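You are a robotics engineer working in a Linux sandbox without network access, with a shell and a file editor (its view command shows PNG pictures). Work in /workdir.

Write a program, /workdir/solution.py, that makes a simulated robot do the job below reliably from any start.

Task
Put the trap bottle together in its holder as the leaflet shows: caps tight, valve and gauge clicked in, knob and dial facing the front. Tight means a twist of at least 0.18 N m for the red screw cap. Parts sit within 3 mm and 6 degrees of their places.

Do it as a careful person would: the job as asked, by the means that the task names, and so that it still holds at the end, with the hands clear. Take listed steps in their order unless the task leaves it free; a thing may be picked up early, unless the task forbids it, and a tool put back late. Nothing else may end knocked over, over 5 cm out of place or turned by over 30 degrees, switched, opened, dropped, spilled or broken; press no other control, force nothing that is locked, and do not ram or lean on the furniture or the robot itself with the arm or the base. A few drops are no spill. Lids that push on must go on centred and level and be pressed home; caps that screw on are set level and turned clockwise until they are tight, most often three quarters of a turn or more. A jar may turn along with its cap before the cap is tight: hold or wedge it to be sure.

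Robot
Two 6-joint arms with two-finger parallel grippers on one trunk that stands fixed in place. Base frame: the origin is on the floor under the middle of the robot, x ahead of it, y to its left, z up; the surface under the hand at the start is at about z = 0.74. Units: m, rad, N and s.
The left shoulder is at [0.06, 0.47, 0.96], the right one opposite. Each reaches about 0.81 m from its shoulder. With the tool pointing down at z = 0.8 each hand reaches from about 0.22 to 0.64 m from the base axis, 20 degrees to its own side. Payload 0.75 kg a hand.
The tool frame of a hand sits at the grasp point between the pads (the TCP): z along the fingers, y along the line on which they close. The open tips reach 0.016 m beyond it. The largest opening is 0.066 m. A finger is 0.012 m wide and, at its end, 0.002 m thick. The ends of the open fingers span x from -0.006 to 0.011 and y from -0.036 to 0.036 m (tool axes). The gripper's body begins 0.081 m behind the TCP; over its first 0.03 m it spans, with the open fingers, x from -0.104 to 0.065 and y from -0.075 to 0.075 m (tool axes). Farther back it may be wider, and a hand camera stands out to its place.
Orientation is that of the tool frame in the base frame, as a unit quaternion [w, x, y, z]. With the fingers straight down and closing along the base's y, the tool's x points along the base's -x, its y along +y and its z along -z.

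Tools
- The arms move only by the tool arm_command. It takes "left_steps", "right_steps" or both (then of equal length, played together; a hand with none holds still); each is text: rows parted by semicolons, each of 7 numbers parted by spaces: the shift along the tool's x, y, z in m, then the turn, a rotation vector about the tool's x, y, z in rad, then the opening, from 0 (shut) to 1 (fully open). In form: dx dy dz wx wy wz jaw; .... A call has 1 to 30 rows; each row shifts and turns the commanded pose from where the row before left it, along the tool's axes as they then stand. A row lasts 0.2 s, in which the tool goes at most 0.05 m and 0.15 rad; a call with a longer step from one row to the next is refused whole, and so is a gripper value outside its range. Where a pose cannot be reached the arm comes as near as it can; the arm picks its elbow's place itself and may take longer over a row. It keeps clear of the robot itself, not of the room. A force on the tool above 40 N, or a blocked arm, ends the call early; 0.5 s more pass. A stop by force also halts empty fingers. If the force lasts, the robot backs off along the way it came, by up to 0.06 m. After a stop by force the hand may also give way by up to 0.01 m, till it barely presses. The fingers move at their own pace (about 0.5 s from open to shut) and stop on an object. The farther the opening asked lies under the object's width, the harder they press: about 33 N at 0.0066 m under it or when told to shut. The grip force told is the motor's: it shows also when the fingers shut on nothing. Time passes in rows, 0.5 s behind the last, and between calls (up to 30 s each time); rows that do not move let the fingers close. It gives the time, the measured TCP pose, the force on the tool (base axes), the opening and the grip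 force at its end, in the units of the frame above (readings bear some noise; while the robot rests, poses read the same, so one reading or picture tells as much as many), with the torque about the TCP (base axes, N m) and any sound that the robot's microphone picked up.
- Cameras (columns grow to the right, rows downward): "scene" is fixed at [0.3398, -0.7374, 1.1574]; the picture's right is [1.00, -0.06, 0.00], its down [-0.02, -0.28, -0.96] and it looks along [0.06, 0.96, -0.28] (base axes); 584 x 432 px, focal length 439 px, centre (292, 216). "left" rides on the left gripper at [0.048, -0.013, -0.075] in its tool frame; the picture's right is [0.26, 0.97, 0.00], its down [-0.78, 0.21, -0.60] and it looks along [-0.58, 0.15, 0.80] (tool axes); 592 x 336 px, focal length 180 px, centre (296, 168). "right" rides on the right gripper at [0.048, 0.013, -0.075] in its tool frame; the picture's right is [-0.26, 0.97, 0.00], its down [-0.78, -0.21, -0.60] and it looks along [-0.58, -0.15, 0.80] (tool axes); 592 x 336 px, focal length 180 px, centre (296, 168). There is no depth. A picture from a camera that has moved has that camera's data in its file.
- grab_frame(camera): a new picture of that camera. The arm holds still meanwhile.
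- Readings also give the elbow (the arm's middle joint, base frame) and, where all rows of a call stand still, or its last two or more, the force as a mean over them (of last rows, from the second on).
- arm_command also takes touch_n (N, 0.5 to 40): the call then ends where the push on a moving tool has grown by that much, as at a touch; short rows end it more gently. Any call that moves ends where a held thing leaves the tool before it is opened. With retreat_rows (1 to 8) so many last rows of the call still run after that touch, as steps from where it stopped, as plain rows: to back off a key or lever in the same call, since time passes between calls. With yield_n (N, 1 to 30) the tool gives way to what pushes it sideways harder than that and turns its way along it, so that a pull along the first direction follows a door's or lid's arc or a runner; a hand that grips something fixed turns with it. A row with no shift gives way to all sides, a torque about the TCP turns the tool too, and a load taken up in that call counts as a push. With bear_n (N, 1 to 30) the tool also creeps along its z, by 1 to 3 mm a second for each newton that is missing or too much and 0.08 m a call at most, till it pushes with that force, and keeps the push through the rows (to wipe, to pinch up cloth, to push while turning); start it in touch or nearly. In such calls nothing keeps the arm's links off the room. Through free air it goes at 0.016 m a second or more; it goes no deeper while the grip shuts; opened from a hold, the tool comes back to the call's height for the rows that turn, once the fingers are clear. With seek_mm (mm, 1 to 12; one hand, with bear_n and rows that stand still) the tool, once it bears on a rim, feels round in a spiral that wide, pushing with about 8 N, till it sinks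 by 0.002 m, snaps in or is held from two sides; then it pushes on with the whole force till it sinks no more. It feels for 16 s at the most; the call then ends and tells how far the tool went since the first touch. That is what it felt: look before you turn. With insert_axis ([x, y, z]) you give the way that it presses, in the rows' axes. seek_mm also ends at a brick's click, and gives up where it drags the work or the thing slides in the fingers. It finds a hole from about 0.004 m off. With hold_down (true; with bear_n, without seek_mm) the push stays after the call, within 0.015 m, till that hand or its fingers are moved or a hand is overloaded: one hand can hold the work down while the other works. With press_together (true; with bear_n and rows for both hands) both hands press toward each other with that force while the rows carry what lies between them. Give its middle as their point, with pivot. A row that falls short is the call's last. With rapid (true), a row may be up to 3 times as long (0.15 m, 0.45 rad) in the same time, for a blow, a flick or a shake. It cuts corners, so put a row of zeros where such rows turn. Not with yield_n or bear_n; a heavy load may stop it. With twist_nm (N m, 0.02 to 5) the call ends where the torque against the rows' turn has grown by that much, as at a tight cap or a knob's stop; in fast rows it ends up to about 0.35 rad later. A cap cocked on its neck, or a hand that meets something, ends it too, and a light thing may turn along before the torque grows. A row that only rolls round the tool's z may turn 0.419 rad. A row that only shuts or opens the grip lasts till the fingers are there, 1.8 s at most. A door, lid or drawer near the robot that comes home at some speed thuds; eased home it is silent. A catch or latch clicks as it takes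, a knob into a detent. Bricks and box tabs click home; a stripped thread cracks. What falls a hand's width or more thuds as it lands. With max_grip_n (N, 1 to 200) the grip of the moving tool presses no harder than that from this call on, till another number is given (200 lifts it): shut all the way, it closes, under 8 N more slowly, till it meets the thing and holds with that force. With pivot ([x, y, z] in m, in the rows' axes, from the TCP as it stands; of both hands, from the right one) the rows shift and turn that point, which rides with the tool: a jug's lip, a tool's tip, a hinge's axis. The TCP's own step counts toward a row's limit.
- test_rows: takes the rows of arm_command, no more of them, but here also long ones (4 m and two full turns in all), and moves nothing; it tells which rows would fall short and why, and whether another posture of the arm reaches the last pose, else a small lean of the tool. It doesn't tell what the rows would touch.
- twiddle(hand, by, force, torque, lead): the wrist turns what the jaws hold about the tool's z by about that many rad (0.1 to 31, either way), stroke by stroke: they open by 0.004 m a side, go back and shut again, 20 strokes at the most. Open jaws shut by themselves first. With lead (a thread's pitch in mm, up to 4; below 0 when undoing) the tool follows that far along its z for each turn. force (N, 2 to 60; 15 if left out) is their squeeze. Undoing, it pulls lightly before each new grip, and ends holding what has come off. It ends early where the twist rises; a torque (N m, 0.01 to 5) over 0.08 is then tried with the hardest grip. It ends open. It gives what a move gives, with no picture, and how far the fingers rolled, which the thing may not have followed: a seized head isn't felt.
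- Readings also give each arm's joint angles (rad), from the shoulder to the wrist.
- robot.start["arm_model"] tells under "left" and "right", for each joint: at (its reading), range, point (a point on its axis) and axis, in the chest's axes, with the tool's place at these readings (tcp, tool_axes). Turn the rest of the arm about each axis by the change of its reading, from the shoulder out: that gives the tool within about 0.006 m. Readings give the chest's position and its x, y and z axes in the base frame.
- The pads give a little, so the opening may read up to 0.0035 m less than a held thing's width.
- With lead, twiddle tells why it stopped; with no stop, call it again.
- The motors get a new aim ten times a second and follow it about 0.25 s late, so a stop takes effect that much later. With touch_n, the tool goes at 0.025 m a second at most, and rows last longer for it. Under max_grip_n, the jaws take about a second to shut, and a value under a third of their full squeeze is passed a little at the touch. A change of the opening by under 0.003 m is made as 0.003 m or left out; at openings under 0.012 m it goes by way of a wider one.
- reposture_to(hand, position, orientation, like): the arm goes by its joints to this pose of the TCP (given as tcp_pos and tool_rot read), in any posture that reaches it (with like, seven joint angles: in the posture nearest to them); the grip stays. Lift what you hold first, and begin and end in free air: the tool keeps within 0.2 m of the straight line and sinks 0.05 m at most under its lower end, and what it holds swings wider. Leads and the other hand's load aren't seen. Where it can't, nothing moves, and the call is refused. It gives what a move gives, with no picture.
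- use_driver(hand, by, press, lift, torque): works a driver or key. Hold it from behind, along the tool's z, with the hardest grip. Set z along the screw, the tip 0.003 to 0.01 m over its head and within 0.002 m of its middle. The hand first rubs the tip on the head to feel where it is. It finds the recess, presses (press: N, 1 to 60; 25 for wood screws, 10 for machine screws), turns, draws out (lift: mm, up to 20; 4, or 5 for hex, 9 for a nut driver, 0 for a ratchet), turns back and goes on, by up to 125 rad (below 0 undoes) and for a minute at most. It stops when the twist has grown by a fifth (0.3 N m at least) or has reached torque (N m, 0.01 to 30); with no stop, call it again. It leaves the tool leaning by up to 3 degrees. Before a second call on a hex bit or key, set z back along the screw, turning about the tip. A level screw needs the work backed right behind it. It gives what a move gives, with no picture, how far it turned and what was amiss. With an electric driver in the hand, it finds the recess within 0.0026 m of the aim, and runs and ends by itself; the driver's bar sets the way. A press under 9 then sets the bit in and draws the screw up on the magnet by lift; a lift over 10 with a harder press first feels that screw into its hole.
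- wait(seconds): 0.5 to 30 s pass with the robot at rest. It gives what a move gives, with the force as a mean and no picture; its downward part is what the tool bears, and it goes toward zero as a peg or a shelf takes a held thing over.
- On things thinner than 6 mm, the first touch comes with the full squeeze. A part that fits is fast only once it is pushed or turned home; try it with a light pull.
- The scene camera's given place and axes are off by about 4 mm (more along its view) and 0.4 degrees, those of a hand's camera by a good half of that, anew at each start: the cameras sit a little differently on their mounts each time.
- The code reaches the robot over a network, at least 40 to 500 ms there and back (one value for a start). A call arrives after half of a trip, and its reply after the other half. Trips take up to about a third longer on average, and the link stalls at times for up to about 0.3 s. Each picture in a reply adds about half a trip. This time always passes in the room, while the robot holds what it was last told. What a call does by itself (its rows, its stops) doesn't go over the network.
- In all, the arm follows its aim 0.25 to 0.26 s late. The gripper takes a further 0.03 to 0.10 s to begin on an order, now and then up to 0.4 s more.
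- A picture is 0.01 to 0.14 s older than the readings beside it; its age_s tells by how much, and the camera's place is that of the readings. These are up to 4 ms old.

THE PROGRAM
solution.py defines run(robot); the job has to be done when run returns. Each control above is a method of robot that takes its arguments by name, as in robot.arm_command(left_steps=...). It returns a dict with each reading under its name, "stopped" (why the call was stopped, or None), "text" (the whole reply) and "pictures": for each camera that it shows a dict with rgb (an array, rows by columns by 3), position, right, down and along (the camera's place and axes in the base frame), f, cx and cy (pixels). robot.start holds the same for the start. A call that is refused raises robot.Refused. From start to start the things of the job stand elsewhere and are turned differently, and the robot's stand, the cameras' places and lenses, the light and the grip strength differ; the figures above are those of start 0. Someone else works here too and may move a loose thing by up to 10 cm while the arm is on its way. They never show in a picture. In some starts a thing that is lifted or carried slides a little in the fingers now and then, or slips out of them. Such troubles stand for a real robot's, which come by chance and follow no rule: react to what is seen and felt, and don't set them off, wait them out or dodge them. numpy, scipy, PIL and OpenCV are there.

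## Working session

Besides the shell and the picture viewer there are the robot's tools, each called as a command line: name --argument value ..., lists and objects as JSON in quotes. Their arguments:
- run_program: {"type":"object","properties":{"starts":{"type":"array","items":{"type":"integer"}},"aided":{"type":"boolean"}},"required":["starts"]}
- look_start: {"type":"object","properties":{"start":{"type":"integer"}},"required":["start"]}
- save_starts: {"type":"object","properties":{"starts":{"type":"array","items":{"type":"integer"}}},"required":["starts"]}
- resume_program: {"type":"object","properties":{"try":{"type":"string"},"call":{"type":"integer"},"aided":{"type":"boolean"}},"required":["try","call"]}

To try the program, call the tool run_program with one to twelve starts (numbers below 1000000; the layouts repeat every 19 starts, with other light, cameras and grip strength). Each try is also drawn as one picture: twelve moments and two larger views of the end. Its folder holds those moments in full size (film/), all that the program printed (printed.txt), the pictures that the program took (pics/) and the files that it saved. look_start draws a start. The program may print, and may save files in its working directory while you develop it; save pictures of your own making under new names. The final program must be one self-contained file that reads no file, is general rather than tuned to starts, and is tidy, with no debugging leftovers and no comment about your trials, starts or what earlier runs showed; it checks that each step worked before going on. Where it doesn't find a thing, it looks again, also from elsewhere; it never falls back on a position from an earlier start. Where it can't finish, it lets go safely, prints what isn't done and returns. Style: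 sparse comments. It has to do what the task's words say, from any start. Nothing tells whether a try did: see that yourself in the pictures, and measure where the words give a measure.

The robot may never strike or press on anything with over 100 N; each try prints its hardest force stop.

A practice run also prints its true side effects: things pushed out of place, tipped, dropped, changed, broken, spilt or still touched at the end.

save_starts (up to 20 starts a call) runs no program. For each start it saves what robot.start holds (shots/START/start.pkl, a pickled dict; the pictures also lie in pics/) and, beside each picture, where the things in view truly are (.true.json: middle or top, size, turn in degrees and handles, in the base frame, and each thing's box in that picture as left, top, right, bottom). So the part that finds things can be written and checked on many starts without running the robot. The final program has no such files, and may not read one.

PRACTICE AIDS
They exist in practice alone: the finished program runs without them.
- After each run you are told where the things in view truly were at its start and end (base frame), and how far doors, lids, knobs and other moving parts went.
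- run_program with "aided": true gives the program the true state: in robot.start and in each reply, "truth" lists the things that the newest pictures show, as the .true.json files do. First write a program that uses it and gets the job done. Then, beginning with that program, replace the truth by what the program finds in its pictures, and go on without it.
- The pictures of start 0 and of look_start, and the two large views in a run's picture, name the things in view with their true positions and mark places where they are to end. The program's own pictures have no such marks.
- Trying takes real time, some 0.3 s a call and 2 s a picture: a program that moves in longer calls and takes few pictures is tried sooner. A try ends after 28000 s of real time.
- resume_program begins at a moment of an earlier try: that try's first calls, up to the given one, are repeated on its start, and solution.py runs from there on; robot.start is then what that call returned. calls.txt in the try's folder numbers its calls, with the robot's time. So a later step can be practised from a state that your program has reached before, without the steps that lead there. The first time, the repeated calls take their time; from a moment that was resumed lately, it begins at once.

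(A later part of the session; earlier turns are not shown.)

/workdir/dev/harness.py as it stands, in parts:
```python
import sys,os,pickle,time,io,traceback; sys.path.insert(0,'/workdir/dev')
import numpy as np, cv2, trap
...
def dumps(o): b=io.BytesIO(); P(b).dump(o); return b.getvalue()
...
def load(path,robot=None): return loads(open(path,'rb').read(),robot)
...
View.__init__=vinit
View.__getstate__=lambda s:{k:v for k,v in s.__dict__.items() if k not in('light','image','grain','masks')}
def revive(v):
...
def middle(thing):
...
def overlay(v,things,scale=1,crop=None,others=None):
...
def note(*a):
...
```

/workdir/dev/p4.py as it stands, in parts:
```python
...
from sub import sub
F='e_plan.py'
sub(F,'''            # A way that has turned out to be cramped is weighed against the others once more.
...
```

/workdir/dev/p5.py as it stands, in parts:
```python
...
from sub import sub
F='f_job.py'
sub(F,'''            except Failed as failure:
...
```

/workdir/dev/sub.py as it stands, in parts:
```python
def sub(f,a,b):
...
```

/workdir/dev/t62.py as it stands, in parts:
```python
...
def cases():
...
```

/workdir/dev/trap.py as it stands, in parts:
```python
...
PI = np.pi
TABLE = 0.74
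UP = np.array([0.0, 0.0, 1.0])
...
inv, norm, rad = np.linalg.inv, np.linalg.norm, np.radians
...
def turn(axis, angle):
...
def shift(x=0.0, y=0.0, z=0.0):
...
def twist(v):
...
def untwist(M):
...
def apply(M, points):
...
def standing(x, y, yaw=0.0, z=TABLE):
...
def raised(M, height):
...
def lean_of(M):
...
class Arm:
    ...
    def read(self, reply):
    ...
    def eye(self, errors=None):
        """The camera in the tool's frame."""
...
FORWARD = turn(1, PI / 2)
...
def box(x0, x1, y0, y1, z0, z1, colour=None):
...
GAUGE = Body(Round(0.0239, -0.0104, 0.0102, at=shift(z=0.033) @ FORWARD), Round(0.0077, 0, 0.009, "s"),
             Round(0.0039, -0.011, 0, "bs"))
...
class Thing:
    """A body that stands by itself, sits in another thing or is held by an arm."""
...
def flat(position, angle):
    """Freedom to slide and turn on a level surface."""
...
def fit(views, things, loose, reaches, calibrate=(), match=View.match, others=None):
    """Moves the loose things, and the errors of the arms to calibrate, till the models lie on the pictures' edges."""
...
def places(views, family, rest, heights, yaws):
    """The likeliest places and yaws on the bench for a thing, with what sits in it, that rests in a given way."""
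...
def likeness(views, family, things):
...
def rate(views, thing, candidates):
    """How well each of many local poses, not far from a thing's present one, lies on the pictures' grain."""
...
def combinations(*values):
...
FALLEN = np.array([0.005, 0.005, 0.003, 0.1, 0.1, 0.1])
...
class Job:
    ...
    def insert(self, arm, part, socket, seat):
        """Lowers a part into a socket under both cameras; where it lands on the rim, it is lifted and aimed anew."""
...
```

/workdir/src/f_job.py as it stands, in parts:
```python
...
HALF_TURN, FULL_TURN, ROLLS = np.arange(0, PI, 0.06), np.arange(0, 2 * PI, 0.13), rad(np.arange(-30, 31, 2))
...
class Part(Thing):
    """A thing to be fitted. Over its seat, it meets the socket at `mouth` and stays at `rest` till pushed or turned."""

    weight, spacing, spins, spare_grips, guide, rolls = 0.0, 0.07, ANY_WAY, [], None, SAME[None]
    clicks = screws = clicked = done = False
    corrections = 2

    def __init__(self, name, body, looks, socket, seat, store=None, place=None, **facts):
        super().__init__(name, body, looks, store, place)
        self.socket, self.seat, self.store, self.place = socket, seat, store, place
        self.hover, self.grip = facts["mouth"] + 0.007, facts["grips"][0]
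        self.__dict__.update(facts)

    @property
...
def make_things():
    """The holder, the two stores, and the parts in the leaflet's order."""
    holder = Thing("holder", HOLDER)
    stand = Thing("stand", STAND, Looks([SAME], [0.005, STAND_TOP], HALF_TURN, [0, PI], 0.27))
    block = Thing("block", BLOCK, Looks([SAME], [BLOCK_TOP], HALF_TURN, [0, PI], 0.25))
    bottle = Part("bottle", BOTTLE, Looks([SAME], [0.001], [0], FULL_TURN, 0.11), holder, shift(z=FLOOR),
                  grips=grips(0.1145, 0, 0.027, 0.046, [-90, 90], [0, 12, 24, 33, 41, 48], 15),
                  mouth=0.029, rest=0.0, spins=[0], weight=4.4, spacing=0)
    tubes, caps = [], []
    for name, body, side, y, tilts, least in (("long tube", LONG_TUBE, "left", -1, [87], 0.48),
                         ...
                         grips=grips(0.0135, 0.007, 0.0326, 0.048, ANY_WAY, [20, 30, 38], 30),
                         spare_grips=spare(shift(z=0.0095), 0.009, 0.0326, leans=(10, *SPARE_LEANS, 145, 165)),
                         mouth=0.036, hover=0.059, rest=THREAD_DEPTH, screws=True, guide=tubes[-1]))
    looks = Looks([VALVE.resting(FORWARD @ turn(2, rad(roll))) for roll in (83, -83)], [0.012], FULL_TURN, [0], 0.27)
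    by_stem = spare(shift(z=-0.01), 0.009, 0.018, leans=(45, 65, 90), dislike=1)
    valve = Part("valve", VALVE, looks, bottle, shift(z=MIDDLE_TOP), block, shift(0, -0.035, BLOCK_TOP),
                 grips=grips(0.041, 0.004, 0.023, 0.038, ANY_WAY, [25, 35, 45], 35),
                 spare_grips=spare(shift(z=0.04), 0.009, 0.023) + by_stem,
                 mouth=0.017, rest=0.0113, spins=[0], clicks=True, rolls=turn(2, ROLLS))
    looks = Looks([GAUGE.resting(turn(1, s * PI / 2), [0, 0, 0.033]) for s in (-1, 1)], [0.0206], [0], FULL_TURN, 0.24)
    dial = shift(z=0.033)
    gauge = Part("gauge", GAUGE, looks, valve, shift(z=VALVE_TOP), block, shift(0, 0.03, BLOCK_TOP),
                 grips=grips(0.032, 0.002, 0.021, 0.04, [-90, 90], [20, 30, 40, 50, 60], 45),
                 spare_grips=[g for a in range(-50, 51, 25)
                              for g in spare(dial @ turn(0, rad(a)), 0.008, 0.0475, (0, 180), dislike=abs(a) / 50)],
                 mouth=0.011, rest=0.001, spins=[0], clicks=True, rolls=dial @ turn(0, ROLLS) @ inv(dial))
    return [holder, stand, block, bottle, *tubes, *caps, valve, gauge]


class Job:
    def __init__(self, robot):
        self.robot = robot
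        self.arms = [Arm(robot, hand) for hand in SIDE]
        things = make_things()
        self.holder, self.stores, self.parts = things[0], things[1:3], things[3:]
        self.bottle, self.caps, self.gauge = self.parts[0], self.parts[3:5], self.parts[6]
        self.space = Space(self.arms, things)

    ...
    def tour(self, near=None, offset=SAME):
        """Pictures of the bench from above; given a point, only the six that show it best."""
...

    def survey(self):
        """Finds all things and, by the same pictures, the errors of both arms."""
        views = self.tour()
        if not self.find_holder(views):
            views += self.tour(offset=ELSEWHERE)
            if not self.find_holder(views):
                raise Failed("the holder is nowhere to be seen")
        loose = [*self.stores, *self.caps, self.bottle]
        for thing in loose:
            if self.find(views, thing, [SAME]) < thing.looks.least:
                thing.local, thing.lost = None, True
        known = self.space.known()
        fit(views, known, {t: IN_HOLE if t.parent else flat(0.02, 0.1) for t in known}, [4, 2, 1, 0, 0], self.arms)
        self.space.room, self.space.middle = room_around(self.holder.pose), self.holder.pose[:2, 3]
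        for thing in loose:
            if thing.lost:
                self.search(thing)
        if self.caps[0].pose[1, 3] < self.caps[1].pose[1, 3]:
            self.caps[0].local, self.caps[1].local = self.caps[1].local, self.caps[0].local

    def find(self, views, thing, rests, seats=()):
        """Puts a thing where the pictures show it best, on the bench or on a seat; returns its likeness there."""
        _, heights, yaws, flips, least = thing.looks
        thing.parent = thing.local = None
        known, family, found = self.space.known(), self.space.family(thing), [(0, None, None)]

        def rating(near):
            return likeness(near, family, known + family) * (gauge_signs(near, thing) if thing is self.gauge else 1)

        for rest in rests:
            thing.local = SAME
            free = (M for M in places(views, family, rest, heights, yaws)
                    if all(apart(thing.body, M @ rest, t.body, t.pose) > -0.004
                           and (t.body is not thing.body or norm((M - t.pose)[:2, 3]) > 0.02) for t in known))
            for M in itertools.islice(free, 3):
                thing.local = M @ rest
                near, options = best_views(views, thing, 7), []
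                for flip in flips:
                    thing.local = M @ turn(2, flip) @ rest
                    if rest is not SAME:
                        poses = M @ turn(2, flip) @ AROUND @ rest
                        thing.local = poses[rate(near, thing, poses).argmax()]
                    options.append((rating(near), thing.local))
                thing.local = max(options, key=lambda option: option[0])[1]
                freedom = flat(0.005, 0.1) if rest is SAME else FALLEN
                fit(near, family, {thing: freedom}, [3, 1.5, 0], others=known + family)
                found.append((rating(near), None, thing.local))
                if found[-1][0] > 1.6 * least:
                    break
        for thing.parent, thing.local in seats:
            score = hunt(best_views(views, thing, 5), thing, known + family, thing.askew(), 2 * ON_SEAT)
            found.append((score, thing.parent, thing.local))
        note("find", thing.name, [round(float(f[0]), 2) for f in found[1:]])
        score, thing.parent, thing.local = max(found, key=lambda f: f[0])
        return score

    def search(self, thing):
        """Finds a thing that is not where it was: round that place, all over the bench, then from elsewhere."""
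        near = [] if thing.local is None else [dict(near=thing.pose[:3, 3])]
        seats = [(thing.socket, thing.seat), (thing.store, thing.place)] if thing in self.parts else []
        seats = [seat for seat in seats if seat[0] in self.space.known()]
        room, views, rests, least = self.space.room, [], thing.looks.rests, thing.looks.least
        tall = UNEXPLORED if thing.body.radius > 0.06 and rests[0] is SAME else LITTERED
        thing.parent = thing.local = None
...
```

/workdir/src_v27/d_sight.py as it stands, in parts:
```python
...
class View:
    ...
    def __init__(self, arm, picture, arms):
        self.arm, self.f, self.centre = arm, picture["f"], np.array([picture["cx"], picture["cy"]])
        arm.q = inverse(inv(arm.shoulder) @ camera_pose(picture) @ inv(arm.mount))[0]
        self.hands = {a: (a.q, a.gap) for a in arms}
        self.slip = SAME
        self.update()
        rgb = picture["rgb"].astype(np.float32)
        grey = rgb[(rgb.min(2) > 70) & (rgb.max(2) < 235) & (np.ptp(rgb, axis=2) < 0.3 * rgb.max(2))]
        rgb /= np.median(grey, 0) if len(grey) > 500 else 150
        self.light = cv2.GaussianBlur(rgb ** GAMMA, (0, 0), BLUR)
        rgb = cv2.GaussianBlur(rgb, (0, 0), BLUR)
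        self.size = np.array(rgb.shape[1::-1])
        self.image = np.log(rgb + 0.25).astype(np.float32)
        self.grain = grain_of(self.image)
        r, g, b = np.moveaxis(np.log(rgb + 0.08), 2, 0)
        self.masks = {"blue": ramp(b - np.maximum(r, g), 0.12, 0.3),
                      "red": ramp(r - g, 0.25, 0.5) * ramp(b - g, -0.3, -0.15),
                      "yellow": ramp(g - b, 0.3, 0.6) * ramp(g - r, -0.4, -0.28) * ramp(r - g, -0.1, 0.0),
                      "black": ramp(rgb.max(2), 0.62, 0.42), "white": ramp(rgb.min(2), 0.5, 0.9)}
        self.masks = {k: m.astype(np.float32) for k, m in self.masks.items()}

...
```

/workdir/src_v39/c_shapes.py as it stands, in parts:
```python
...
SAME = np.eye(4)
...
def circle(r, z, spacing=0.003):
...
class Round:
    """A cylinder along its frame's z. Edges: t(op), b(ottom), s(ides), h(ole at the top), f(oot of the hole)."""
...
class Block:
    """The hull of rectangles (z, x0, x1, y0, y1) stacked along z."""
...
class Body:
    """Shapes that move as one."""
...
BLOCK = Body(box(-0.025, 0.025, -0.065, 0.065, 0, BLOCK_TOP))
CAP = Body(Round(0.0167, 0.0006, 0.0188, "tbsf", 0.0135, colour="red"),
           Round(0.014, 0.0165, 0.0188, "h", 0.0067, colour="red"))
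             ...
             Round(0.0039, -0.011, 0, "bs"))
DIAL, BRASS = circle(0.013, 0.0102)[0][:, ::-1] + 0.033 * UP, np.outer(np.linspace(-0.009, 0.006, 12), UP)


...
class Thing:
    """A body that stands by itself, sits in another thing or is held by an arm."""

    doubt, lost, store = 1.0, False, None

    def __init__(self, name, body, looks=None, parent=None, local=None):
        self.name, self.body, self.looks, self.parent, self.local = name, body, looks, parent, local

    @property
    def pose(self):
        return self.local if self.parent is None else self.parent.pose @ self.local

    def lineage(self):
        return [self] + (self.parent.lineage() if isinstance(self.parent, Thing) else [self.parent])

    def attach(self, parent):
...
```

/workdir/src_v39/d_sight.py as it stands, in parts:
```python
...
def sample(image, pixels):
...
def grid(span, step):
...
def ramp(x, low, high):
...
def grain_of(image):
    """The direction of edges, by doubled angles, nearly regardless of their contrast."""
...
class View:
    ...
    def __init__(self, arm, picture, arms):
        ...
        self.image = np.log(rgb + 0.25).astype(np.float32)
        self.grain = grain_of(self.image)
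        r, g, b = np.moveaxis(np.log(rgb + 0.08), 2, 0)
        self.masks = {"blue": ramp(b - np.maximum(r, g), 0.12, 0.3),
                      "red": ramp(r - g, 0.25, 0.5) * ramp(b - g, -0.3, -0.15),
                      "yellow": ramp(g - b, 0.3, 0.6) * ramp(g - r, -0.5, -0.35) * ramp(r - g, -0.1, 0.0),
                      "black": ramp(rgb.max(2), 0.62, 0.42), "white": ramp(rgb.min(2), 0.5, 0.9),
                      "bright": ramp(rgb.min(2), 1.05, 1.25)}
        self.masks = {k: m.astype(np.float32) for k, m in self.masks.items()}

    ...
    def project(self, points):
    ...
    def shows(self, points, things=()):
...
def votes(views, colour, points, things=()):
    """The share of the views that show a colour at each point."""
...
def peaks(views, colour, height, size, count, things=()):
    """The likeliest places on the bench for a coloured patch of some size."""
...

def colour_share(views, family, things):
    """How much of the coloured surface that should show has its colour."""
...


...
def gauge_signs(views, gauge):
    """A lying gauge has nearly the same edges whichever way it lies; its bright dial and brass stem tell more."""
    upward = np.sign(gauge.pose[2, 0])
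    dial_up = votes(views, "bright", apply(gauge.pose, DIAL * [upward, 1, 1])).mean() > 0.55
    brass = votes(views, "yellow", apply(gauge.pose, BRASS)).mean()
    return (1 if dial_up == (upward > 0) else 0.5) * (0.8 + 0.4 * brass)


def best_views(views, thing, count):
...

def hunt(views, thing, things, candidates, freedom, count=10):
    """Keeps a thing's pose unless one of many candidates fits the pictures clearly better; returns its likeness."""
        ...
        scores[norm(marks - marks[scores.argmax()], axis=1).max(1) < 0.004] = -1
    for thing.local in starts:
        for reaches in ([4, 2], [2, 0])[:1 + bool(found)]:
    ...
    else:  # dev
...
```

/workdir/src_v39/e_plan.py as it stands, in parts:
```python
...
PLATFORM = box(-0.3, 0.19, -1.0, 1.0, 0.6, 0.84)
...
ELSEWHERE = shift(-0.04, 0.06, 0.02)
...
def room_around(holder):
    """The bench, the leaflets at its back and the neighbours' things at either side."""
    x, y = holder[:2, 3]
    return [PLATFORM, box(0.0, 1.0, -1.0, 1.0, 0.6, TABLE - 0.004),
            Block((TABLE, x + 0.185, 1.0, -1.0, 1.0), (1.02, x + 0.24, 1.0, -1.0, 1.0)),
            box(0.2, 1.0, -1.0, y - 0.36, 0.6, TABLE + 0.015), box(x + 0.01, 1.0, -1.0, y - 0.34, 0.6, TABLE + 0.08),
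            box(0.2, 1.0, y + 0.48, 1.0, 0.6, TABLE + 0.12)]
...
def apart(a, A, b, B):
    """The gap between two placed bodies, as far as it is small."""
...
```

```bash
cd /workdir; cp -r src src_v39b 2>/dev/null; cat dev/sub.py; cat > /tmp/e1.py <<'E'
import sys; sys.path.insert(0,'/workdir/dev')
from sub import sub
# shapes
sub('c_shapes.py','''DIAL, BRASS = circle(0.013, 0.0102)[0][:, ::-1] + 0.033 * UP, np.outer(np.linspace(-0.009, 0.006, 12), UP)
''','''DIAL = np.vstack([circle(r, 0.0102, 0.001)[0][:, ::-1] for r in np.arange(0.001, 0.015, 0.002)]) + 0.033 * UP
BRASS = np.outer(np.linspace(-0.009, 0.006, 12), UP)
''')
sub('c_shapes.py','''CAP = Body(Round(0.0167''','''LEAFLET = Body(Block((0, -0.184, 0, -0.211, 0.211), (0.266, -0.146, -0.145, -0.211, 0.211)))
CAP = Body(Round(0.0167''')
sub('d_sight.py','''    """A lying gauge has nearly the same edges whichever way it lies; its bright dial and brass stem tell more."""
    upward = np.sign(gauge.pose[2, 0])
    dial_up = votes(views, "bright", apply(gauge.pose, DIAL * [upward, 1, 1])).mean() > 0.55
    brass = votes(views, "yellow", apply(gauge.pose, BRASS)).mean()
    return (1 if dial_up == (upward > 0) else 0.5) * (0.8 + 0.4 * brass)
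''','''    """A fallen gauge has nearly the same edges whichever way it lies; its printed dial and brass stem tell more."""
    dial_right = 0
    for view, side in itertools.product(views, (-1, 1)):
        face = apply(gauge.pose, DIAL * [side, 1, 1])
        if view.shows(face, [gauge]).all():
            pixels = view.project(face)
            area = np.sqrt(np.linalg.det(np.cov(pixels.T)))
            dial_right += side * area * (ramp(sample(view.detail, pixels).std(), 0.012, 0.028) - 0.5)
    brass = votes(views, "yellow", apply(gauge.pose, BRASS)).mean()
    return (1 if dial_right >= 0 else 0.5) * (0.8 + 0.4 * brass)
''')
sub('d_sight.py','''        self.grain = grain_of(self.image)
''','''        self.grain = grain_of(self.image)
        self.detail = (self.image - cv2.GaussianBlur(self.image, (0, 0), 1.5)).mean(2)
''')
sub('d_sight.py',''' "white": ramp(rgb.min(2), 0.5, 0.9),
                      "bright": ramp(rgb.min(2), 1.05, 1.25)}''',''' "white": ramp(rgb.min(2), 0.5, 0.9)}''')
sub('d_sight.py','''def colour_share(''','''def tumbled(body, mark, point):
    """Poses in which a body may lie on the bench or lean on something, with a point of it about over a given one."""
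    yaw, tilt, roll = combinations(*[rad(range(*steps)) for steps in ((0, 360, 15), (45, 136, 15), (0, 360, 20))])
    poses = turn(2, yaw) @ turn(1, tilt) @ turn(2, roll)
    x, y, _ = (point - poses[:, :3, :3] @ mark).T
    poses = shift(x, y, TABLE - (poses[:, 2, :3] @ body.skin.T).min(1)) @ poses
    return np.concatenate([shift(*aside) @ poses for aside in grid(0.005, 0.004)])


def colour_share(''')
E
python /tmp/e1.py; grep -n "bright" src/*.py; sed -i "s/k not in('light','image','grain','masks')/k not in('light','image','grain','masks','detail')/" dev/harness.py; python dev/build.py
cat > dev/t63.py <<'E'
from t62 import *
from multiprocessing import Pool
def one(c):
    name,job,views,part,t=c
    part.parent=part.local=None
    known=job.space.known(); out=[]; t0=time.time()
    mark=np.array([0,0,0.003]) if part is job.gauge else np.array([0.023,0,0.0114])
    for h in (0.01,0.03):
        for p in peaks(views,'yellow',h,0.014,2,known):
            poses=tumbled(part.body,mark,p); part.local=shift(*p)@inv(shift(*mark))
            near=best_views(views,part,5)
            s=hunt(near,part,known+[part],poses,FALLEN)
            sg=[]
            if part is job.gauge:
                for _ in range(2): sg.append(round(gauge_signs(near,part),2)); part.local=part.local@turn(2,PI)
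                if sg[1]>sg[0]: part.local=part.local@turn(2,PI)
            out.append('%.2f d%.0f tilt %.0f up %.2f low %.0f %s'%(s,norm(middle(part)-t['centre'])*1e3,np.degrees(lean_of(part.pose)),part.pose[2,0],(part.lowest-TABLE)*1e3,[float(x) for x in sg]))
    return '%s %s %s %.0fs | '%(name,part.name,t.get('tilt'),time.time()-t0)+' | '.join(out)
for c in cases(): print(one(c),flush=True)
E
cd dev; time python t63.py 2>&1 | tail -40
```

```text
def sub(f,a,b):
    f='/workdir/src/'+f; s=open(f).read(); assert s.count(a)==1,(f,a,s.count(a)); open(f,'w').write(s.replace(a,b))
047_start200<=513 gauge None 5s | 0.25 d21 tilt 44 up 0.54 low -4 [0.91, 0.45] | 0.24 d19 tilt 125 up -0.47 low -2 [0.41, 0.83]
047_start200<=561 gauge None 11s | 0.26 d20 tilt 43 up 0.54 low -1 [0.96, 0.48] | 0.12 d992 tilt 59 up 0.81 low 2 [0.84, 0.42] | 0.19 d951 tilt 80 up 0.87 low 0 [0.8, 0.4] | 0.12 d991 tilt 58 up 0.81 low 3 [0.84, 0.42]
047_start200<=569 gauge None 11s | 0.15 d44 tilt 135 up 0.51 low -1 [0.4, 0.8] | 0.12 d992 tilt 59 up 0.81 low 2 [0.84, 0.42] | 0.19 d951 tilt 80 up 0.87 low 0 [0.8, 0.4] | 0.16 d20 tilt 106 up -0.50 low -2 [0.45, 0.91]
047_start200<=606 gauge None 11s | 0.17 d44 tilt 121 up -0.45 low -6 [0.8, 0.4] | 0.07 d976 tilt 0 up 0.00 low 16 [0.45, 0.9] | 0.32 d5 tilt 54 up -0.03 low -6 [0.44, 0.88]
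047_start204<=505 gauge None 4s | 0.31 d6 tilt 67 up 0.85 low -1 [1.01, 0.51] | 0.33 d5 tilt 79 up 0.80 low -2 [0.5, 1.0]
047_start204<=514 gauge None 5s | 0.31 d5 tilt 81 up -0.77 low 1 [0.54, 1.08] | 0.38 d4 tilt 80 up -0.78 low 0 [0.53, 1.06]
047_start204<=554 gauge None 7s | 0.38 d4 tilt 80 up -0.78 low 0 [0.53, 1.06] | 0.38 d4 tilt 80 up -0.78 low 0 [0.53, 1.05]
047_start204<=561 gauge None 7s | 0.40 d4 tilt 81 up -0.78 low 0 [0.55, 1.1] | 0.39 d4 tilt 81 up -0.78 low 0 [0.53, 1.07]
031_start102/search_685.pkl valve 90 6s | 0.58 d5 tilt 89 up -0.13 low -1 [] | 0.59 d5 tilt 89 up -0.13 low -1 []
031_start102/search_803.pkl gauge 90 5s | 0.36 d5 tilt 90 up -1.00 low 0 [0.55, 1.11] | 0.36 d5 tilt 90 up -1.00 low 0 [1.09, 0.55]
031_start104/search_589.pkl valve 90 7s | 0.58 d3 tilt 90 up -0.13 low -1 [] | 0.58 d3 tilt 90 up -0.13 low -1 []
031_start104/search_785.pkl gauge 90 7s | 0.32 d4 tilt 94 up 1.00 low -2 [0.54, 1.07] | 0.22 d304 tilt 39 up 0.39 low 3 [0.89, 0.89] | 0.30 d4 tilt 90 up 1.00 low -3 [0.52, 1.05]
031_start104/search_898.pkl gauge 90 5s | 0.34 d4 tilt 90 up 1.00 low -4 [0.52, 1.04] | 0.25 d6 tilt 96 up 0.99 low 0 [0.52, 1.03]
031_start107/search_759.pkl valve 90 6s | 0.54 d3 tilt 89 up -0.12 low -1 [] | 0.31 d2 tilt 85 up -0.12 low 1 []
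031_start107/search_843.pkl gauge 90 5s | 0.38 d5 tilt 90 up 1.00 low -2 [0.54, 1.08] | 0.38 d5 tilt 90 up 1.00 low -1 [1.09, 0.54]
031_start110/search_760.pkl valve 90 10s | 0.56 d3 tilt 90 up -0.15 low -2 [] | 0.15 d353 tilt 48 up 0.67 low -8 [] | 0.56 d3 tilt 90 up -0.15 low -1 [] | 0.13 d189 tilt 119 up -0.88 low -7 []
031_start95/search_889.pkl valve 90 5s | 0.48 d4 tilt 89 up 0.08 low -0 [] | 0.49 d4 tilt 89 up 0.04 low -0 []
031_start95/search_985.pkl gauge 91 4s | 0.31 d2 tilt 91 up -1.00 low 1 [1.07, 0.53] | 0.29 d2 tilt 90 up -1.00 low 0 [0.54, 1.08]
031_start97/search_1037.pkl gauge 123 8s | 0.09 d24 tilt 0 up 0.00 low -4 [0.51, 1.01] | 0.13 d20 tilt 89 up 1.00 low -2 [0.95, 0.48]
031_start97/search_1119.pkl gauge 123 5s | 0.11 d14 tilt 96 up 0.97 low -1 [0.5, 1.0]
031_start97/search_812.pkl valve 90 5s | 0.53 d5 tilt 89 up -0.07 low -0 [] | 0.53 d5 tilt 89 up -0.09 low -0 []
031_start97/search_865.pkl valve 90 5s | 0.52 d5 tilt 90 up -0.12 low 0 [] | 0.52 d5 tilt 90 up -0.12 low 0 []
042_start160/search_434.pkl valve 0 3s | 0.17 d23 tilt 81 up 0.99 low -0 []
048_start200/search_505.pkl gauge 90 6s | 0.37 d5 tilt 90 up 0.99 low -6 [0.49, 0.98] | 0.32 d897 tilt 76 up 0.91 low -0 [0.8, 0.4] | 0.37 d5 tilt 89 up 1.00 low -6 [0.49, 0.98]
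real	3m5.823s
user	3m40.531s
sys	0m7.210s
```

```bash
cd /workdir/dev; cat > t64.py <<'E'
from t62 import *
C=[]
for c in cases():
    C.append(c)
pickle.dump(None,open('/dev/null','wb'))
open('/workdir/dev/cases.pkl','wb').write(dumps(C))
E
python t64.py; ls -la cases.pkl; cat > t65.py <<'E'
from harness import *
trap.note=lambda *a:None
C=load('/workdir/dev/cases.pkl')
rows=[]
rng=np.random.default_rng(0)
for k in (2,17):
    name,job,views,part,t=C[k]; views=[revive(v) for v in views]; print(name)
    part.parent=None; known=job.space.known(); known=[x for x in known if x is not part]
    part.local=shift(*t['centre'])@shift(*-GAUGE.middle)
    near=best_views(views,part,6); res=[]
    for R_ in Rotation.random(150,0).as_matrix():
        M=np.eye(4); M[:3,:3]=R_; part.local=shift(*t['centre'])@M@shift(*-GAUGE.middle)
        for sc in (2,1.3,0.8):
            P=np.array([part.local@shift(*GAUGE.middle)@twist(rng.normal(0,1,6)*sc*np.r_[[0.002]*3,[0.1]*3])@shift(*-GAUGE.middle) for _ in range(100)])
            s=rate(near,part,P); part.local=P[s.argmax()]
        res.append((s.max(),part.local))
    res.sort(key=lambda r:-r[0]); out=[]
    for s,part.local in res[:6]:
        fit(near,[part],{part:FALLEN},[4,2,1,0],others=known+[part]); out.append((likeness(near,[part],known+[part])*gauge_signs(near,part)**0,part.local)); print('  %.2f %.2f'%(s,out[-1][0]),np.degrees(lean_of(part.pose)),part.pose[2,0],(part.lowest-TABLE)*1e3)
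    part.local=max(out,key=lambda r:r[0])[1]
    rows.append(np.hstack([overlay(v,[part],2,(t['centre'],70),known+[part]) for v in near]))
cv2.imwrite('/workdir/v/g5.png',np.vstack(rows)[...,::-1])
E
time python t65.py
```

```text
bash:  2873 Killed                     python t64.py
ls: cannot access 'cases.pkl': No such file or directory
Traceback (most recent call last):
  File "/workdir/dev/t65.py", line 3, in <module>
    C=load('/workdir/dev/cases.pkl')
  File "/workdir/dev/harness.py", line 18, in load
    def load(path,robot=None): return loads(open(path,'rb').read(),robot)
                                            ~~~~^^^^^^^^^^^
FileNotFoundError: [Errno 2] No such file or directory: '/workdir/dev/cases.pkl'

real	0m0.396s
user	0m0.442s
sys	0m0.072s
```

View /workdir/v/g5.png

```text
The path /workdir/v/g5.png does not exist. Please provide a valid path.
```

```bash
cd /workdir/dev; free -m; cat /sys/fs/cgroup/memory.max 2>/dev/null; df -h /workdir | tail -1; cat > t64.py <<'E'
from t62 import *
os.makedirs('/workdir/dev/cases',exist_ok=True)
for k,c in enumerate(cases()): open('/workdir/dev/cases/%02d.pkl'%k,'wb').write(dumps(c))
E
python t64.py; sed -i "s#^C=load.*##; s#=C\[k\]#=load('/workdir/dev/cases/%02d.pkl'%k)#; s#for k in (2,17)#for k in (2,18)#" t65.py; time python t65.py
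```

```text
               total        used        free      shared  buff/cache   available
Mem:            3984         359        3573          13         277        3625
Swap:              0           0           0
/dev/vda        252G   20G   62G  25% /
047_start200<=569
  0.28 0.35 3.846634514409461 0.014883074809315017 -21.24692613902934
  0.24 0.35 21.40558378707321 -0.014080671611786371 -19.444465851993108
  0.24 0.34 50.984274406344916 0.015409108783100183 -7.779412476581982
  0.20 0.27 102.09846437657957 0.015776878268832152 -1.151925406065013
  0.19 0.35 76.0315195925785 0.015867338830205552 -1.1723966768789618
  0.19 0.15 122.18394097529269 -0.5705540480684708 -5.342375635619012
031_start97/search_1037.pkl
  0.16 0.20 114.06280257821352 0.007236682941036438 -1.808172663708807
  0.16 0.14 48.244604074181964 0.6312134097026018 9.465517044491833
  0.16 0.14 44.20809982635102 -0.47121321856691634 4.060957954066691
  0.15 0.15 43.20721342432773 -0.6320159959668521 6.954662392601563
  0.15 0.14 52.70711854666038 -0.6331823145462308 11.43509694847944
  0.15 0.19 136.10723382093684 0.007776994208236894 0.3536427545410836
real	0m19.395s
user	0m19.303s
sys	0m0.284s
```

View /workdir/v/g5.png

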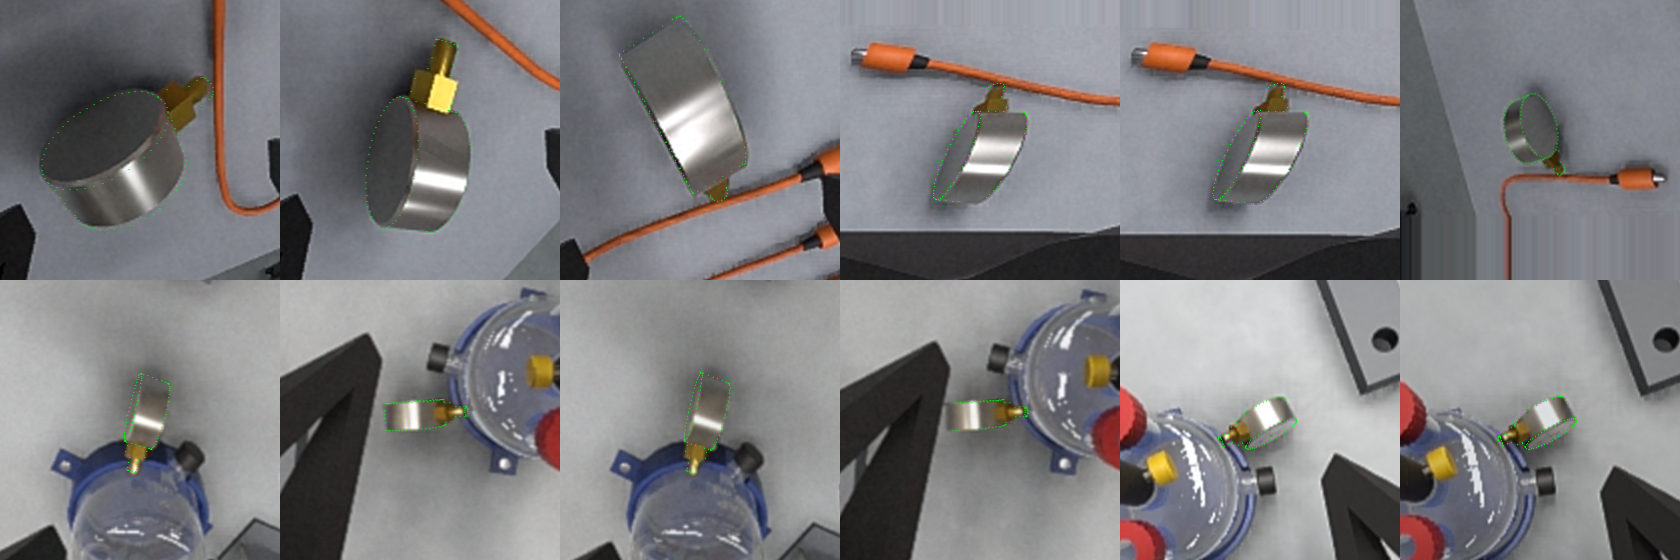

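```bash
cd /workdir; cat > /tmp/e2.py <<'E'
import sys,re; sys.path.insert(0,'/workdir/dev')
from sub import sub
s=open('/workdir/src/d_sight.py').read()
a=s.index('def tumbled('); b=s.index('def colour_share(')
s=s[:a]+s[b:]
a=s.index('def hunt(')
s=s[:a]+'''def distinct(body, poses, scores, count):
    """The best of many poses, leaving out those that are much like a better one."""
    marks = poses[:, :3] @ np.c_[body.middle + 0.7 * body.radius * np.eye(3), np.ones(3)].T
    for _ in range(count):
        yield poses[scores.argmax()]
        scores = np.where(norm(marks - marks[scores.argmax()], axis=1).max(1) < 0.004, -1, scores)


def hunt(views, thing, things, candidates, freedom):
    """Keeps a thing's pose unless one of many candidates fits the pictures clearly better; returns its likeness."""
    starts, found = [thing.local, *distinct(thing.body, candidates, rate(views, thing, candidates), 10)], []
'''+s[s.index('    for thing.local in starts:'):]+'''

def tumbled(views, thing, point):
    """The likeliest poses of a thing that lies or leans any way, with its yellow part about over a point."""
    def scores(poses):
        marks = thing.yellow @ poses[:, :3, :3].transpose(0, 2, 1) + poses[:, None, :3, 3]
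        yellow = votes(views, "yellow", marks.reshape(-1, 3)).reshape(len(poses), -1).mean(1)
        return rate(views, thing, poses) * (0.3 + yellow)

    yaw, tilt, roll = combinations(*[rad(range(*steps)) for steps in ((0, 360, 15), (45, 136, 15), (0, 360, 18))])
    poses = turn(2, yaw) @ turn(1, tilt) @ turn(2, roll)
    x, y, _ = (point - poses[:, :3, :3] @ thing.yellow.mean(0)).T
    poses = shift(x, y, TABLE - (poses[:, 2, :3] @ thing.body.skin.T).min(1)) @ poses
    poses = [shift(*aside) @ poses for aside in grid(0.005, 0.004)]
    middle, found = shift(*thing.body.middle), []
    jiggles = np.random.default_rng(0).normal(size=(3, 120, 6)) * FALLEN * [[[0.8]], [[0.5]], [[0.25]]]
    jiggles = [middle @ [SAME, *map(twist, row)] @ inv(middle) for row in jiggles]
    for thing.local in distinct(thing.body, np.concatenate(poses), np.concatenate([scores(p) for p in poses]), 60):
        for jiggle in jiggles:
            rated = scores(thing.local @ jiggle)
            thing.local = thing.local @ jiggle[rated.argmax()]
        found.append((rated.max(), thing.local))
    return [pose for _, pose in sorted(found, key=lambda f: -f[0])[:4]]
'''
open('/workdir/src/d_sight.py','w').write(s)
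sub('c_shapes.py','''BRASS = np.outer(np.linspace(-0.009, 0.006, 12), UP)
''','''BRASS, KNOB = np.outer(np.linspace(-0.009, 0.006, 6), UP), np.linspace([0.02, 0, 0.0114], [0.026, 0, 0.0114], 3)
''')
sub('f_job.py','''    clicks = screws = clicked = done = False
''','''    clicks = screws = clicked = done = False
''')
sub('f_job.py','''mouth=0.017, rest=0.0113, spins=[0], clicks=True, rolls=turn(2, ROLLS))''','''mouth=0.017, rest=0.0113, spins=[0], clicks=True, yellow=KNOB, rolls=turn(2, ROLLS))''')
sub('f_job.py','''mouth=0.011, rest=0.001, spins=[0], clicks=True, rolls=dial @ turn(0, ROLLS) @ inv(dial))''','''mouth=0.011, rest=0.001, spins=[0], clicks=True, yellow=BRASS,
                 rolls=dial @ turn(0, ROLLS) @ inv(dial))''')
sub('c_shapes.py','''    doubt, lost, store = 1.0, False, None''','''    doubt, lost, store, yellow = 1.0, False, None, None''')
E
python /tmp/e2.py; python dev/build.py
cat > dev/t63.py <<'E'
from harness import *
from multiprocessing import Pool
trap.note=lambda *a:None
def one(k):
    name,old,views,part,t=load('/workdir/dev/cases/%02d.pkl'%k); views=[revive(v) for v in views]
    part.yellow=BRASS if part.name=='gauge' else KNOB; job=old
    part.parent=part.local=None
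    known=job.space.known(); out=[]; t0=time.time()
    for h in (0.01,0.03):
        for p in peaks(views,'yellow',h,0.014,2,known):
            if abs(p[1]-job.holder.pose[1,3])>0.45: continue
            part.local=shift(*p-part.yellow.mean(0))
            near=best_views(views,part,5); res=[]
            for M in tumbled(near,part,p):
                part.local=M
                fit(near,[part],{part:FALLEN},[3,1.5,0],others=known+[part])
                for part.local in (part.local,part.local@turn(2,PI)):
                    res.append((likeness(near,[part],known+[part])*(gauge_signs(near,part) if part.name=='gauge' else 1),part.local))
            s,part.local=max(res,key=lambda r:r[0])
            out.append('%.2f d%.0f tilt %.0f up %.2f yaw %.0f low %.0f'%(s,norm(middle(part)-t['centre'])*1e3,np.degrees(lean_of(part.pose)),part.pose[2,0],np.degrees(np.arctan2(*part.pose[1::-1,0])),(part.lowest-TABLE)*1e3))
    return '%d %s %s %s %.0fs | '%(k,name,part.name,t.get('tilt'),time.time()-t0)+' | '.join(out)
with Pool(2) as p:
    for r in p.imap(one,[int(a) for a in sys.argv[1:]] or range(24)): print(r,flush=True)
E
cd dev; time OMP_NUM_THREADS=1 python t63.py 2>&1 | tail -40
```

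```text
0 047_start200<=513 gauge None 10s | 0.25 d21 tilt 35 up 0.53 yaw -89 low -5 | 0.32 d1 tilt 79 up -0.02 yaw -170 low -0
1 047_start200<=561 gauge None 8s | 0.30 d20 tilt 31 up 0.46 yaw -92 low -9
2 047_start200<=569 gauge None 12s | 0.19 d21 tilt 33 up 0.52 yaw -92 low 3 | 0.36 d2 tilt 76 up -0.02 yaw -170 low -1
3 047_start200<=606 gauge None 14s | 0.37 d2 tilt 75 up -0.01 yaw -171 low -1 | 0.38 d2 tilt 76 up -0.01 yaw -170 low -1
4 047_start204<=505 gauge None 9s | 0.33 d9 tilt 68 up 0.84 yaw 79 low -4 | 0.32 d8 tilt 68 up 0.85 yaw 81 low -3
5 047_start204<=514 gauge None 10s | 0.40 d4 tilt 80 up -0.78 yaw 19 low 0 | 0.40 d4 tilt 80 up -0.78 yaw 19 low 0
6 047_start204<=554 gauge None 13s | 0.37 d4 tilt 80 up -0.77 yaw 19 low 1 | 0.40 d4 tilt 80 up -0.78 yaw 19 low 0
7 047_start204<=561 gauge None 13s | 0.44 d4 tilt 81 up -0.78 yaw 19 low 0 | 0.42 d4 tilt 81 up -0.78 yaw 19 low 0
8 031_start102/search_685.pkl valve 90 13s | 0.59 d5 tilt 89 up -0.13 yaw -10 low -1 | 0.59 d5 tilt 89 up -0.13 yaw -10 low -1
9 031_start102/search_803.pkl gauge 90 10s | 0.39 d4 tilt 92 up -1.00 yaw -121 low -1 | 0.39 d5 tilt 91 up -1.00 yaw -63 low -0
10 031_start104/search_589.pkl valve 90 11s | 0.58 d3 tilt 90 up -0.10 yaw -30 low -0 | 0.58 d3 tilt 90 up -0.10 yaw -30 low -0
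11 031_start104/search_785.pkl gauge 90 15s | 0.35 d4 tilt 94 up 1.00 yaw -12 low -2 | 0.13 d288 tilt 41 up -0.66 yaw 136 low -3 | 0.35 d4 tilt 94 up 1.00 yaw 2 low -3
12 031_start104/search_898.pkl gauge 90 10s | 0.38 d4 tilt 89 up 1.00 yaw 4 low -3 | 0.38 d4 tilt 90 up 1.00 yaw -3 low -3
13 031_start107/search_759.pkl valve 90 16s | 0.54 d3 tilt 89 up -0.06 yaw 49 low -1 | 0.54 d3 tilt 89 up -0.07 yaw 49 low -1 | 0.53 d3 tilt 89 up -0.05 yaw 49 low -1
14 031_start107/search_843.pkl gauge 90 10s | 0.41 d5 tilt 90 up 1.00 yaw -56 low -2 | 0.41 d5 tilt 90 up 1.00 yaw -104 low -1
15 031_start110/search_760.pkl valve 90 21s | 0.56 d3 tilt 90 up -0.15 yaw 163 low -2 | 0.10 d348 tilt 72 up -0.72 yaw 99 low 1 | 0.56 d3 tilt 90 up -0.15 yaw 163 low -2 | 0.20 d183 tilt 80 up 0.90 yaw 11 low -2
16 031_start95/search_889.pkl valve 90 11s | 0.51 d3 tilt 88 up -0.06 yaw -103 low -1 | 0.51 d3 tilt 88 up -0.05 yaw -103 low -1
17 031_start95/search_985.pkl gauge 91 10s | 0.33 d2 tilt 92 up -1.00 yaw -69 low 1 | 0.33 d2 tilt 92 up -1.00 yaw -69 low 1
18 031_start97/search_1037.pkl gauge 123 13s | 0.19 d7 tilt 141 up -0.01 yaw -73 low 0 | 0.13 d44 tilt 120 up 0.08 yaw 50 low -14
19 031_start97/search_1119.pkl gauge 123 8s | 0.25 d6 tilt 132 up 0.01 yaw 106 low -0
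20 031_start97/search_812.pkl valve 90 11s | 0.52 d5 tilt 90 up -0.06 yaw 70 low 0 | 0.53 d5 tilt 89 up -0.06 yaw 70 low 0
21 031_start97/search_865.pkl valve 90 11s | 0.53 d5 tilt 89 up -0.07 yaw -12 low -0 | 0.52 d5 tilt 90 up -0.12 yaw -11 low 0
22 042_start160/search_434.pkl valve 0 6s | 0.28 d26 tilt 102 up 0.95 yaw 120 low -6
23 048_start200/search_505.pkl gauge 90 10s | 0.37 d4 tilt 89 up 0.99 yaw 26 low -6 | 0.34 d5 tilt 86 up 0.99 yaw -8 low -6
real	2m35.036s
user	4m58.294s
sys	0m1.895s
```

```bash
cd /workdir/dev; cat > t66.py <<'E'
from harness import *
trap.note=lambda *a:None
def ref(k,h):
    name,job,views,part,t=load('/workdir/dev/cases/%02d.pkl'%k); views=[revive(v) for v in views]
    part.yellow=BRASS; part.parent=part.local=None; known=job.space.known()
    return job,views,part,known,t
job,views,part,known,t=ref(3,0)
p=peaks(views,'yellow',0.01,0.014,2,known)[0]; part.local=shift(*p); near=best_views(views,part,5)
part.local=tumbled(near,part,p)[0]; fit(near,[part],{part:FALLEN},[3,1.5,0],others=known+[part]); TRUE=part.local
print(apply(TRUE,BRASS.mean(0))*1e3)
for k in (0,1,2):
    job,views,part,known,t=ref(k,0)
    for h in (0.01,0.02):
        p=[p for p in peaks(views,'yellow',h,0.014,3,known) if p[1]<0][0]
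        part.local=shift(*p); near=best_views(views,part,5)
        yaw, tilt, roll = combinations(*[rad(range(*steps)) for steps in ((0, 360, 15), (45, 136, 15), (0, 360, 18))])
        poses = turn(2, yaw) @ turn(1, tilt) @ turn(2, roll)
        x, y, _ = (p - poses[:, :3, :3] @ part.yellow.mean(0)).T
        poses = shift(x, y, TABLE - (poses[:, 2, :3] @ part.body.skin.T).min(1)) @ poses
        poses = np.concatenate([shift(*aside) @ poses for aside in grid(0.005, 0.004)])
        c=apply(TRUE,0.033*UP); err=norm(poses[:,:3,:3]@(0.033*UP)+poses[:,:3,3]-c,axis=1)+0.024*np.arccos(np.abs(poses[:,:3,0]@TRUE[:3,0]))
        out=[]
        for R_ in (SAME,FORWARD,inv(TRUE@shift(0,0,0))):
            part.local=shift(*p)@R_ if R_ is SAME or R_ is FORWARD else TRUE
            s=np.concatenate([rate(near,part,q) for q in np.array_split(poses,9)]); o=np.argsort(-s)
            out.append((int(np.argmax(err[o]<0.007)),round(float(s[o][np.argmax(err[o]<0.007)]),2),round(float(s.max()),2)))
        part.local=TRUE
        print(k,h,p*1e3,[(v.n,round(float(norm(v.eye-p)),2)) for v in near],'min err %.1f'%(err.min()*1e3),out,'true rate %.2f like %.2f'%(rate(near,part,TRUE[None])[0],likeness(near,[part],[part])))
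E
time python t66.py
```

```text
[ 382.7 -407.6  754.1]
0 0.01 [ 379. -414.  750.] [(510, 0.36), (513, 0.41), (508, 0.52), (500, 0.52), (502, 0.61)] min err 6.1 [(315, 0.08, 0.16), (121, 0.09, 0.14), (95, 0.1, 0.15)] true rate 0.20 like 0.29
0 0.02 [ 385. -408.  760.] [(510, 0.34), (508, 0.51), (513, 0.4), (500, 0.51), (502, 0.6)] min err 3.4 [(40, 0.11, 0.15), (4, 0.13, 0.15), (1, 0.15, 0.16)] true rate 0.20 like 0.29
1 0.01 [ 379. -414.  750.] [(510, 0.36), (550, 0.36), (513, 0.41), (561, 0.42), (508, 0.52)] min err 6.1 [(385, 0.11, 0.25), (152, 0.12, 0.21), (224, 0.12, 0.23)] true rate 0.25 like 0.29
1 0.02 [ 385. -408.  760.] [(510, 0.34), (550, 0.34), (508, 0.51), (548, 0.52), (513, 0.4)] min err 3.4 [(40, 0.14, 0.2), (11, 0.16, 0.18), (1, 0.18, 0.18)] true rate 0.25 like 0.29
2 0.01 [ 379. -411.  750.] [(569, 0.15), (563, 0.17), (567, 0.15), (510, 0.35), (550, 0.36)] min err 5.3 [(381, 0.1, 0.22), (304, 0.1, 0.19), (19, 0.14, 0.2)] true rate 0.29 like 0.30
2 0.02 [ 385. -408.  760.] [(569, 0.13), (563, 0.16), (567, 0.14), (510, 0.34), (550, 0.34)] min err 3.4 [(10, 0.15, 0.18), (25, 0.14, 0.18), (1, 0.17, 0.18)] true rate 0.29 like 0.30
real	0m50.572s
user	1m1.485s
sys	0m0.460s
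```

```bash
cd /workdir; cat > /tmp/e3.py <<'E'
import sys,re; sys.path.insert(0,'/workdir/dev')
from sub import sub
sub('d_sight.py','''    poses = [shift(*aside) @ poses for aside in grid(0.005, 0.004)]
    middle, found = shift(*thing.body.middle), []
''','''    poses = [shift(*aside) @ poses for aside in grid(0.009, 0.004)]
    thing.local, middle, found = shift(*point) @ FORWARD, shift(*thing.body.middle), []
''')
E
python /tmp/e3.py; python dev/build.py; cd dev; sed -i 's/for h in (0.01,0.03)/for h in (0.014,0.03)/' t63.py; time OMP_NUM_THREADS=1 python t63.py 0 1 2 4 5 18 19 22 23 11 2>&1 | tail -40
```

```text
0 047_start200<=513 gauge None 20s | 0.24 d21 tilt 35 up -0.46 yaw 95 low 6 | 0.23 d20 tilt 34 up -0.45 yaw 95 low 5
1 047_start200<=561 gauge None 13s | 0.23 d17 tilt 32 up -0.47 yaw 86 low -5
2 047_start200<=569 gauge None 21s | 0.37 d2 tilt 75 up -0.01 yaw -170 low -1 | 0.37 d2 tilt 75 up -0.01 yaw -170 low -1
4 047_start204<=505 gauge None 18s | 0.31 d9 tilt 67 up 0.85 yaw 79 low -4 | 0.32 d8 tilt 77 up 0.90 yaw 65 low -3
5 047_start204<=514 gauge None 18s | 0.40 d4 tilt 80 up -0.78 yaw 19 low 0 | 0.40 d4 tilt 80 up -0.78 yaw 19 low 0
18 031_start97/search_1037.pkl gauge 123 21s | 0.20 d6 tilt 133 up -0.01 yaw -73 low -1 | 0.20 d6 tilt 132 up -0.01 yaw -76 low -2
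19 031_start97/search_1119.pkl gauge 123 21s | 0.28 d6 tilt 126 up 0.03 yaw 106 low -1 | 0.28 d6 tilt 126 up 0.03 yaw 105 low -1
22 042_start160/search_434.pkl valve 0 9s | 0.32 d43 tilt 106 up -0.94 yaw -67 low -19
23 048_start200/search_505.pkl gauge 90 18s | 0.37 d4 tilt 90 up 0.99 yaw 29 low -5 | 0.37 d4 tilt 90 up 0.99 yaw 28 low -6
11 031_start104/search_785.pkl gauge 90 17s | 0.35 d4 tilt 94 up 1.00 yaw -12 low -2 | 0.35 d4 tilt 93 up 1.00 yaw -19 low -3
real	1m37.989s
user	3m3.502s
sys	0m3.779s
```

```bash
cd /workdir; cat > /tmp/e4.py <<'E'
import sys,re; sys.path.insert(0,'/workdir/dev')
from sub import sub
sub('f_job.py','''        for rest in rests:
            thing.local = SAME
            free = (M for M in places(views, family, rest, heights, yaws)
                    if all(apart(thing.body, M @ rest, t.body, t.pose) > -0.004
                           and (t.body is not thing.body or norm((M - t.pose)[:2, 3]) > 0.02) for t in known))
            for M in itertools.islice(free, 3):
''','''        def free(M):
            return all(apart(thing.body, M, t.body, t.pose) > -0.004
                       and (t.body is not thing.body or norm((M - t.pose)[:2, 3]) > 0.02) for t in known)

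        for rest in rests:
            thing.local = SAME
            for M in itertools.islice((M for M in places(views, family, rest, heights, yaws) if free(M @ rest)), 3):
''')
sub('f_job.py','''            found.append((score, thing.parent, thing.local))
''','''            found.append((score, thing.parent, thing.local))
        for height in () if thing.yellow is None else (0.014, 0.03):
            for point in peaks(views, "yellow", height, 0.014, 2, known):
                if max(f[0] for f in found) < 1.6 * least and abs(point[1] - self.holder.pose[1, 3]) < 0.45:
                    thing.parent, thing.local = None, shift(*point)
                    near = best_views(views, thing, 5)
                    for thing.local in tumbled(near, thing, point):
                        fit(near, family, {thing: FALLEN}, [3, 1.5, 0], others=known + family)
                        if thing.lowest > TABLE - 0.01 and free(raised(thing.pose, 0.003)):
                            for thing.local in thing.local @ turn(2, [0, PI]):
                                found.append((rating(near), None, thing.local))
''')
sub('f_job.py','''    return [holder, stand, block, bottle, *tubes, *caps, valve, gauge]''','''    return [holder, stand, block, bottle, *tubes, *caps, valve, gauge, Thing("leaflet", LEAFLET)]''')
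sub('f_job.py','''"""The holder, the two stores, and the parts in the leaflet's order."""''','''"""The holder, the two stores, the parts in the leaflet's order, and the leaflet."""''')
sub('f_job.py','''        self.holder, self.stores, self.parts = things[0], things[1:3], things[3:]
''','''        self.holder, self.stores, self.parts, self.leaflet = things[0], things[1:3], things[3:-1], things[-1]
''')
sub('f_job.py','''    def survey(self):''','''    def find_leaflet(self, views):
        leaflet, holder = self.leaflet, self.holder.pose
        ranges = np.arange(-0.28, -0.06, 0.007), np.arange(-0.16, 0.17, 0.012), np.arange(-0.36, 0.37, 0.03)
        leaflet.local = holder @ shift(-0.17)
        score = hunt(best_views(views, leaflet, 8), leaflet, self.space.known(),
                     holder @ standing(*combinations(*ranges), 0), flat(0.02, 0.1))
        note("leaflet", "like %.2f" % score, untwist(inv(holder) @ leaflet.pose) * 1e3)
        return score > 0.2

    def survey(self):''')
sub('f_job.py','''        self.space.room, self.space.middle = room_around''','''        if not self.find_leaflet(views):
            self.find_leaflet(views + self.tour(offset=ELSEWHERE))
        self.space.room, self.space.middle = room_around''')
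sub('e_plan.py','''    """The bench, the leaflets at its back and the neighbours' things at either side."""
    x, y = holder[:2, 3]
    return [PLATFORM, box(0.0, 1.0, -1.0, 1.0, 0.6, TABLE - 0.004),
            Block((TABLE, x + 0.185, 1.0, -1.0, 1.0), (1.02, x + 0.24, 1.0, -1.0, 1.0)),
''','''    """The bench, the wall at its back and the neighbours' things at either side."""
    x, y = holder[:2, 3]
    return [PLATFORM, box(0.0, 1.0, -1.0, 1.0, 0.6, TABLE - 0.004), box(x + 0.33, 1.2, -1.0, 1.0, 0.6, 1.5),
            *[Block((TABLE, x + 0.2, 1.0, *side), (1.02, x + 0.3, 1.0, *side)) for side in ((-1, y - 0.4), (y + 0.48, 1))],
''')
E
python /tmp/e4.py; python dev/build.py; grep -h -A1 "locate gauge" runs/04[68]*/log.txt | tail -1 >/dev/null; for r in runs/046* runs/048*; do echo $r $(grep "truth gauge" $r/log.txt | tail -1 | sed 's/d\[[^]]*\]//g; s/tilt [^|]*//g') $(grep "truth bottle" $r/log.txt | tail -1 | sed 's/d\[[^]]*\]//g; s/tilt [^|]*//g') $(grep -c "straighten " $r/log.txt); done
```

```text
runs/046_start173 truth gauge: yaw -91/-92 | valve: yaw -91/-92 truth bottle: yaw -90/-91 1
runs/046_start174 truth gauge: yaw -93/-93 | valve: yaw -92/-92 truth bottle: yaw -91/-91 2
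runs/046_start175 truth gauge: yaw -91/-90 | valve: yaw -93/-93 truth bottle: yaw -91/-91 1
runs/046_start176 truth gauge: yaw -96/-96 | valve: yaw -96/-96 truth bottle: yaw -90/-90 1
runs/046_start177 truth gauge: yaw -93/-93 | valve: yaw -94/-93 truth bottle: yaw -90/-91 1
runs/046_start178 truth gauge: yaw -91/-93 | valve: yaw -94/-95 truth bottle: yaw -90/-92 1
runs/046_start179 truth gauge: yaw -95/-95 | valve: yaw -95/-95 truth bottle: yaw -90/-91 1
runs/046_start181 truth gauge: yaw -92/-93 | valve: yaw -91/-91 truth bottle: yaw -90/-90 1
runs/046_start184 truth gauge: yaw -96/-96 | valve: yaw -96/-96 truth bottle: yaw -90/-90 1
runs/046_start186 truth gauge: yaw -96/-96 | valve: yaw -94/-93 truth bottle: yaw -91/-91 1
runs/046_start188 truth gauge: yaw -93/-93 | valve: yaw -95/-95 truth bottle: yaw -91/-91 1
runs/046_start196 truth gauge: yaw -94/-95 | valve: yaw -96/-94 truth bottle: yaw -89/-89 1
runs/048_start200 truth gauge: yaw 28/32 truth bottle: yaw -91/-90 0
runs/048_start204 truth gauge: yaw -92/-92 | valve: yaw -91/-92 truth bottle: yaw -89/-90 1
runs/048_start208 truth gauge: yaw -95/-95 | valve: yaw -94/-94 truth bottle: yaw -91/-91 1
```

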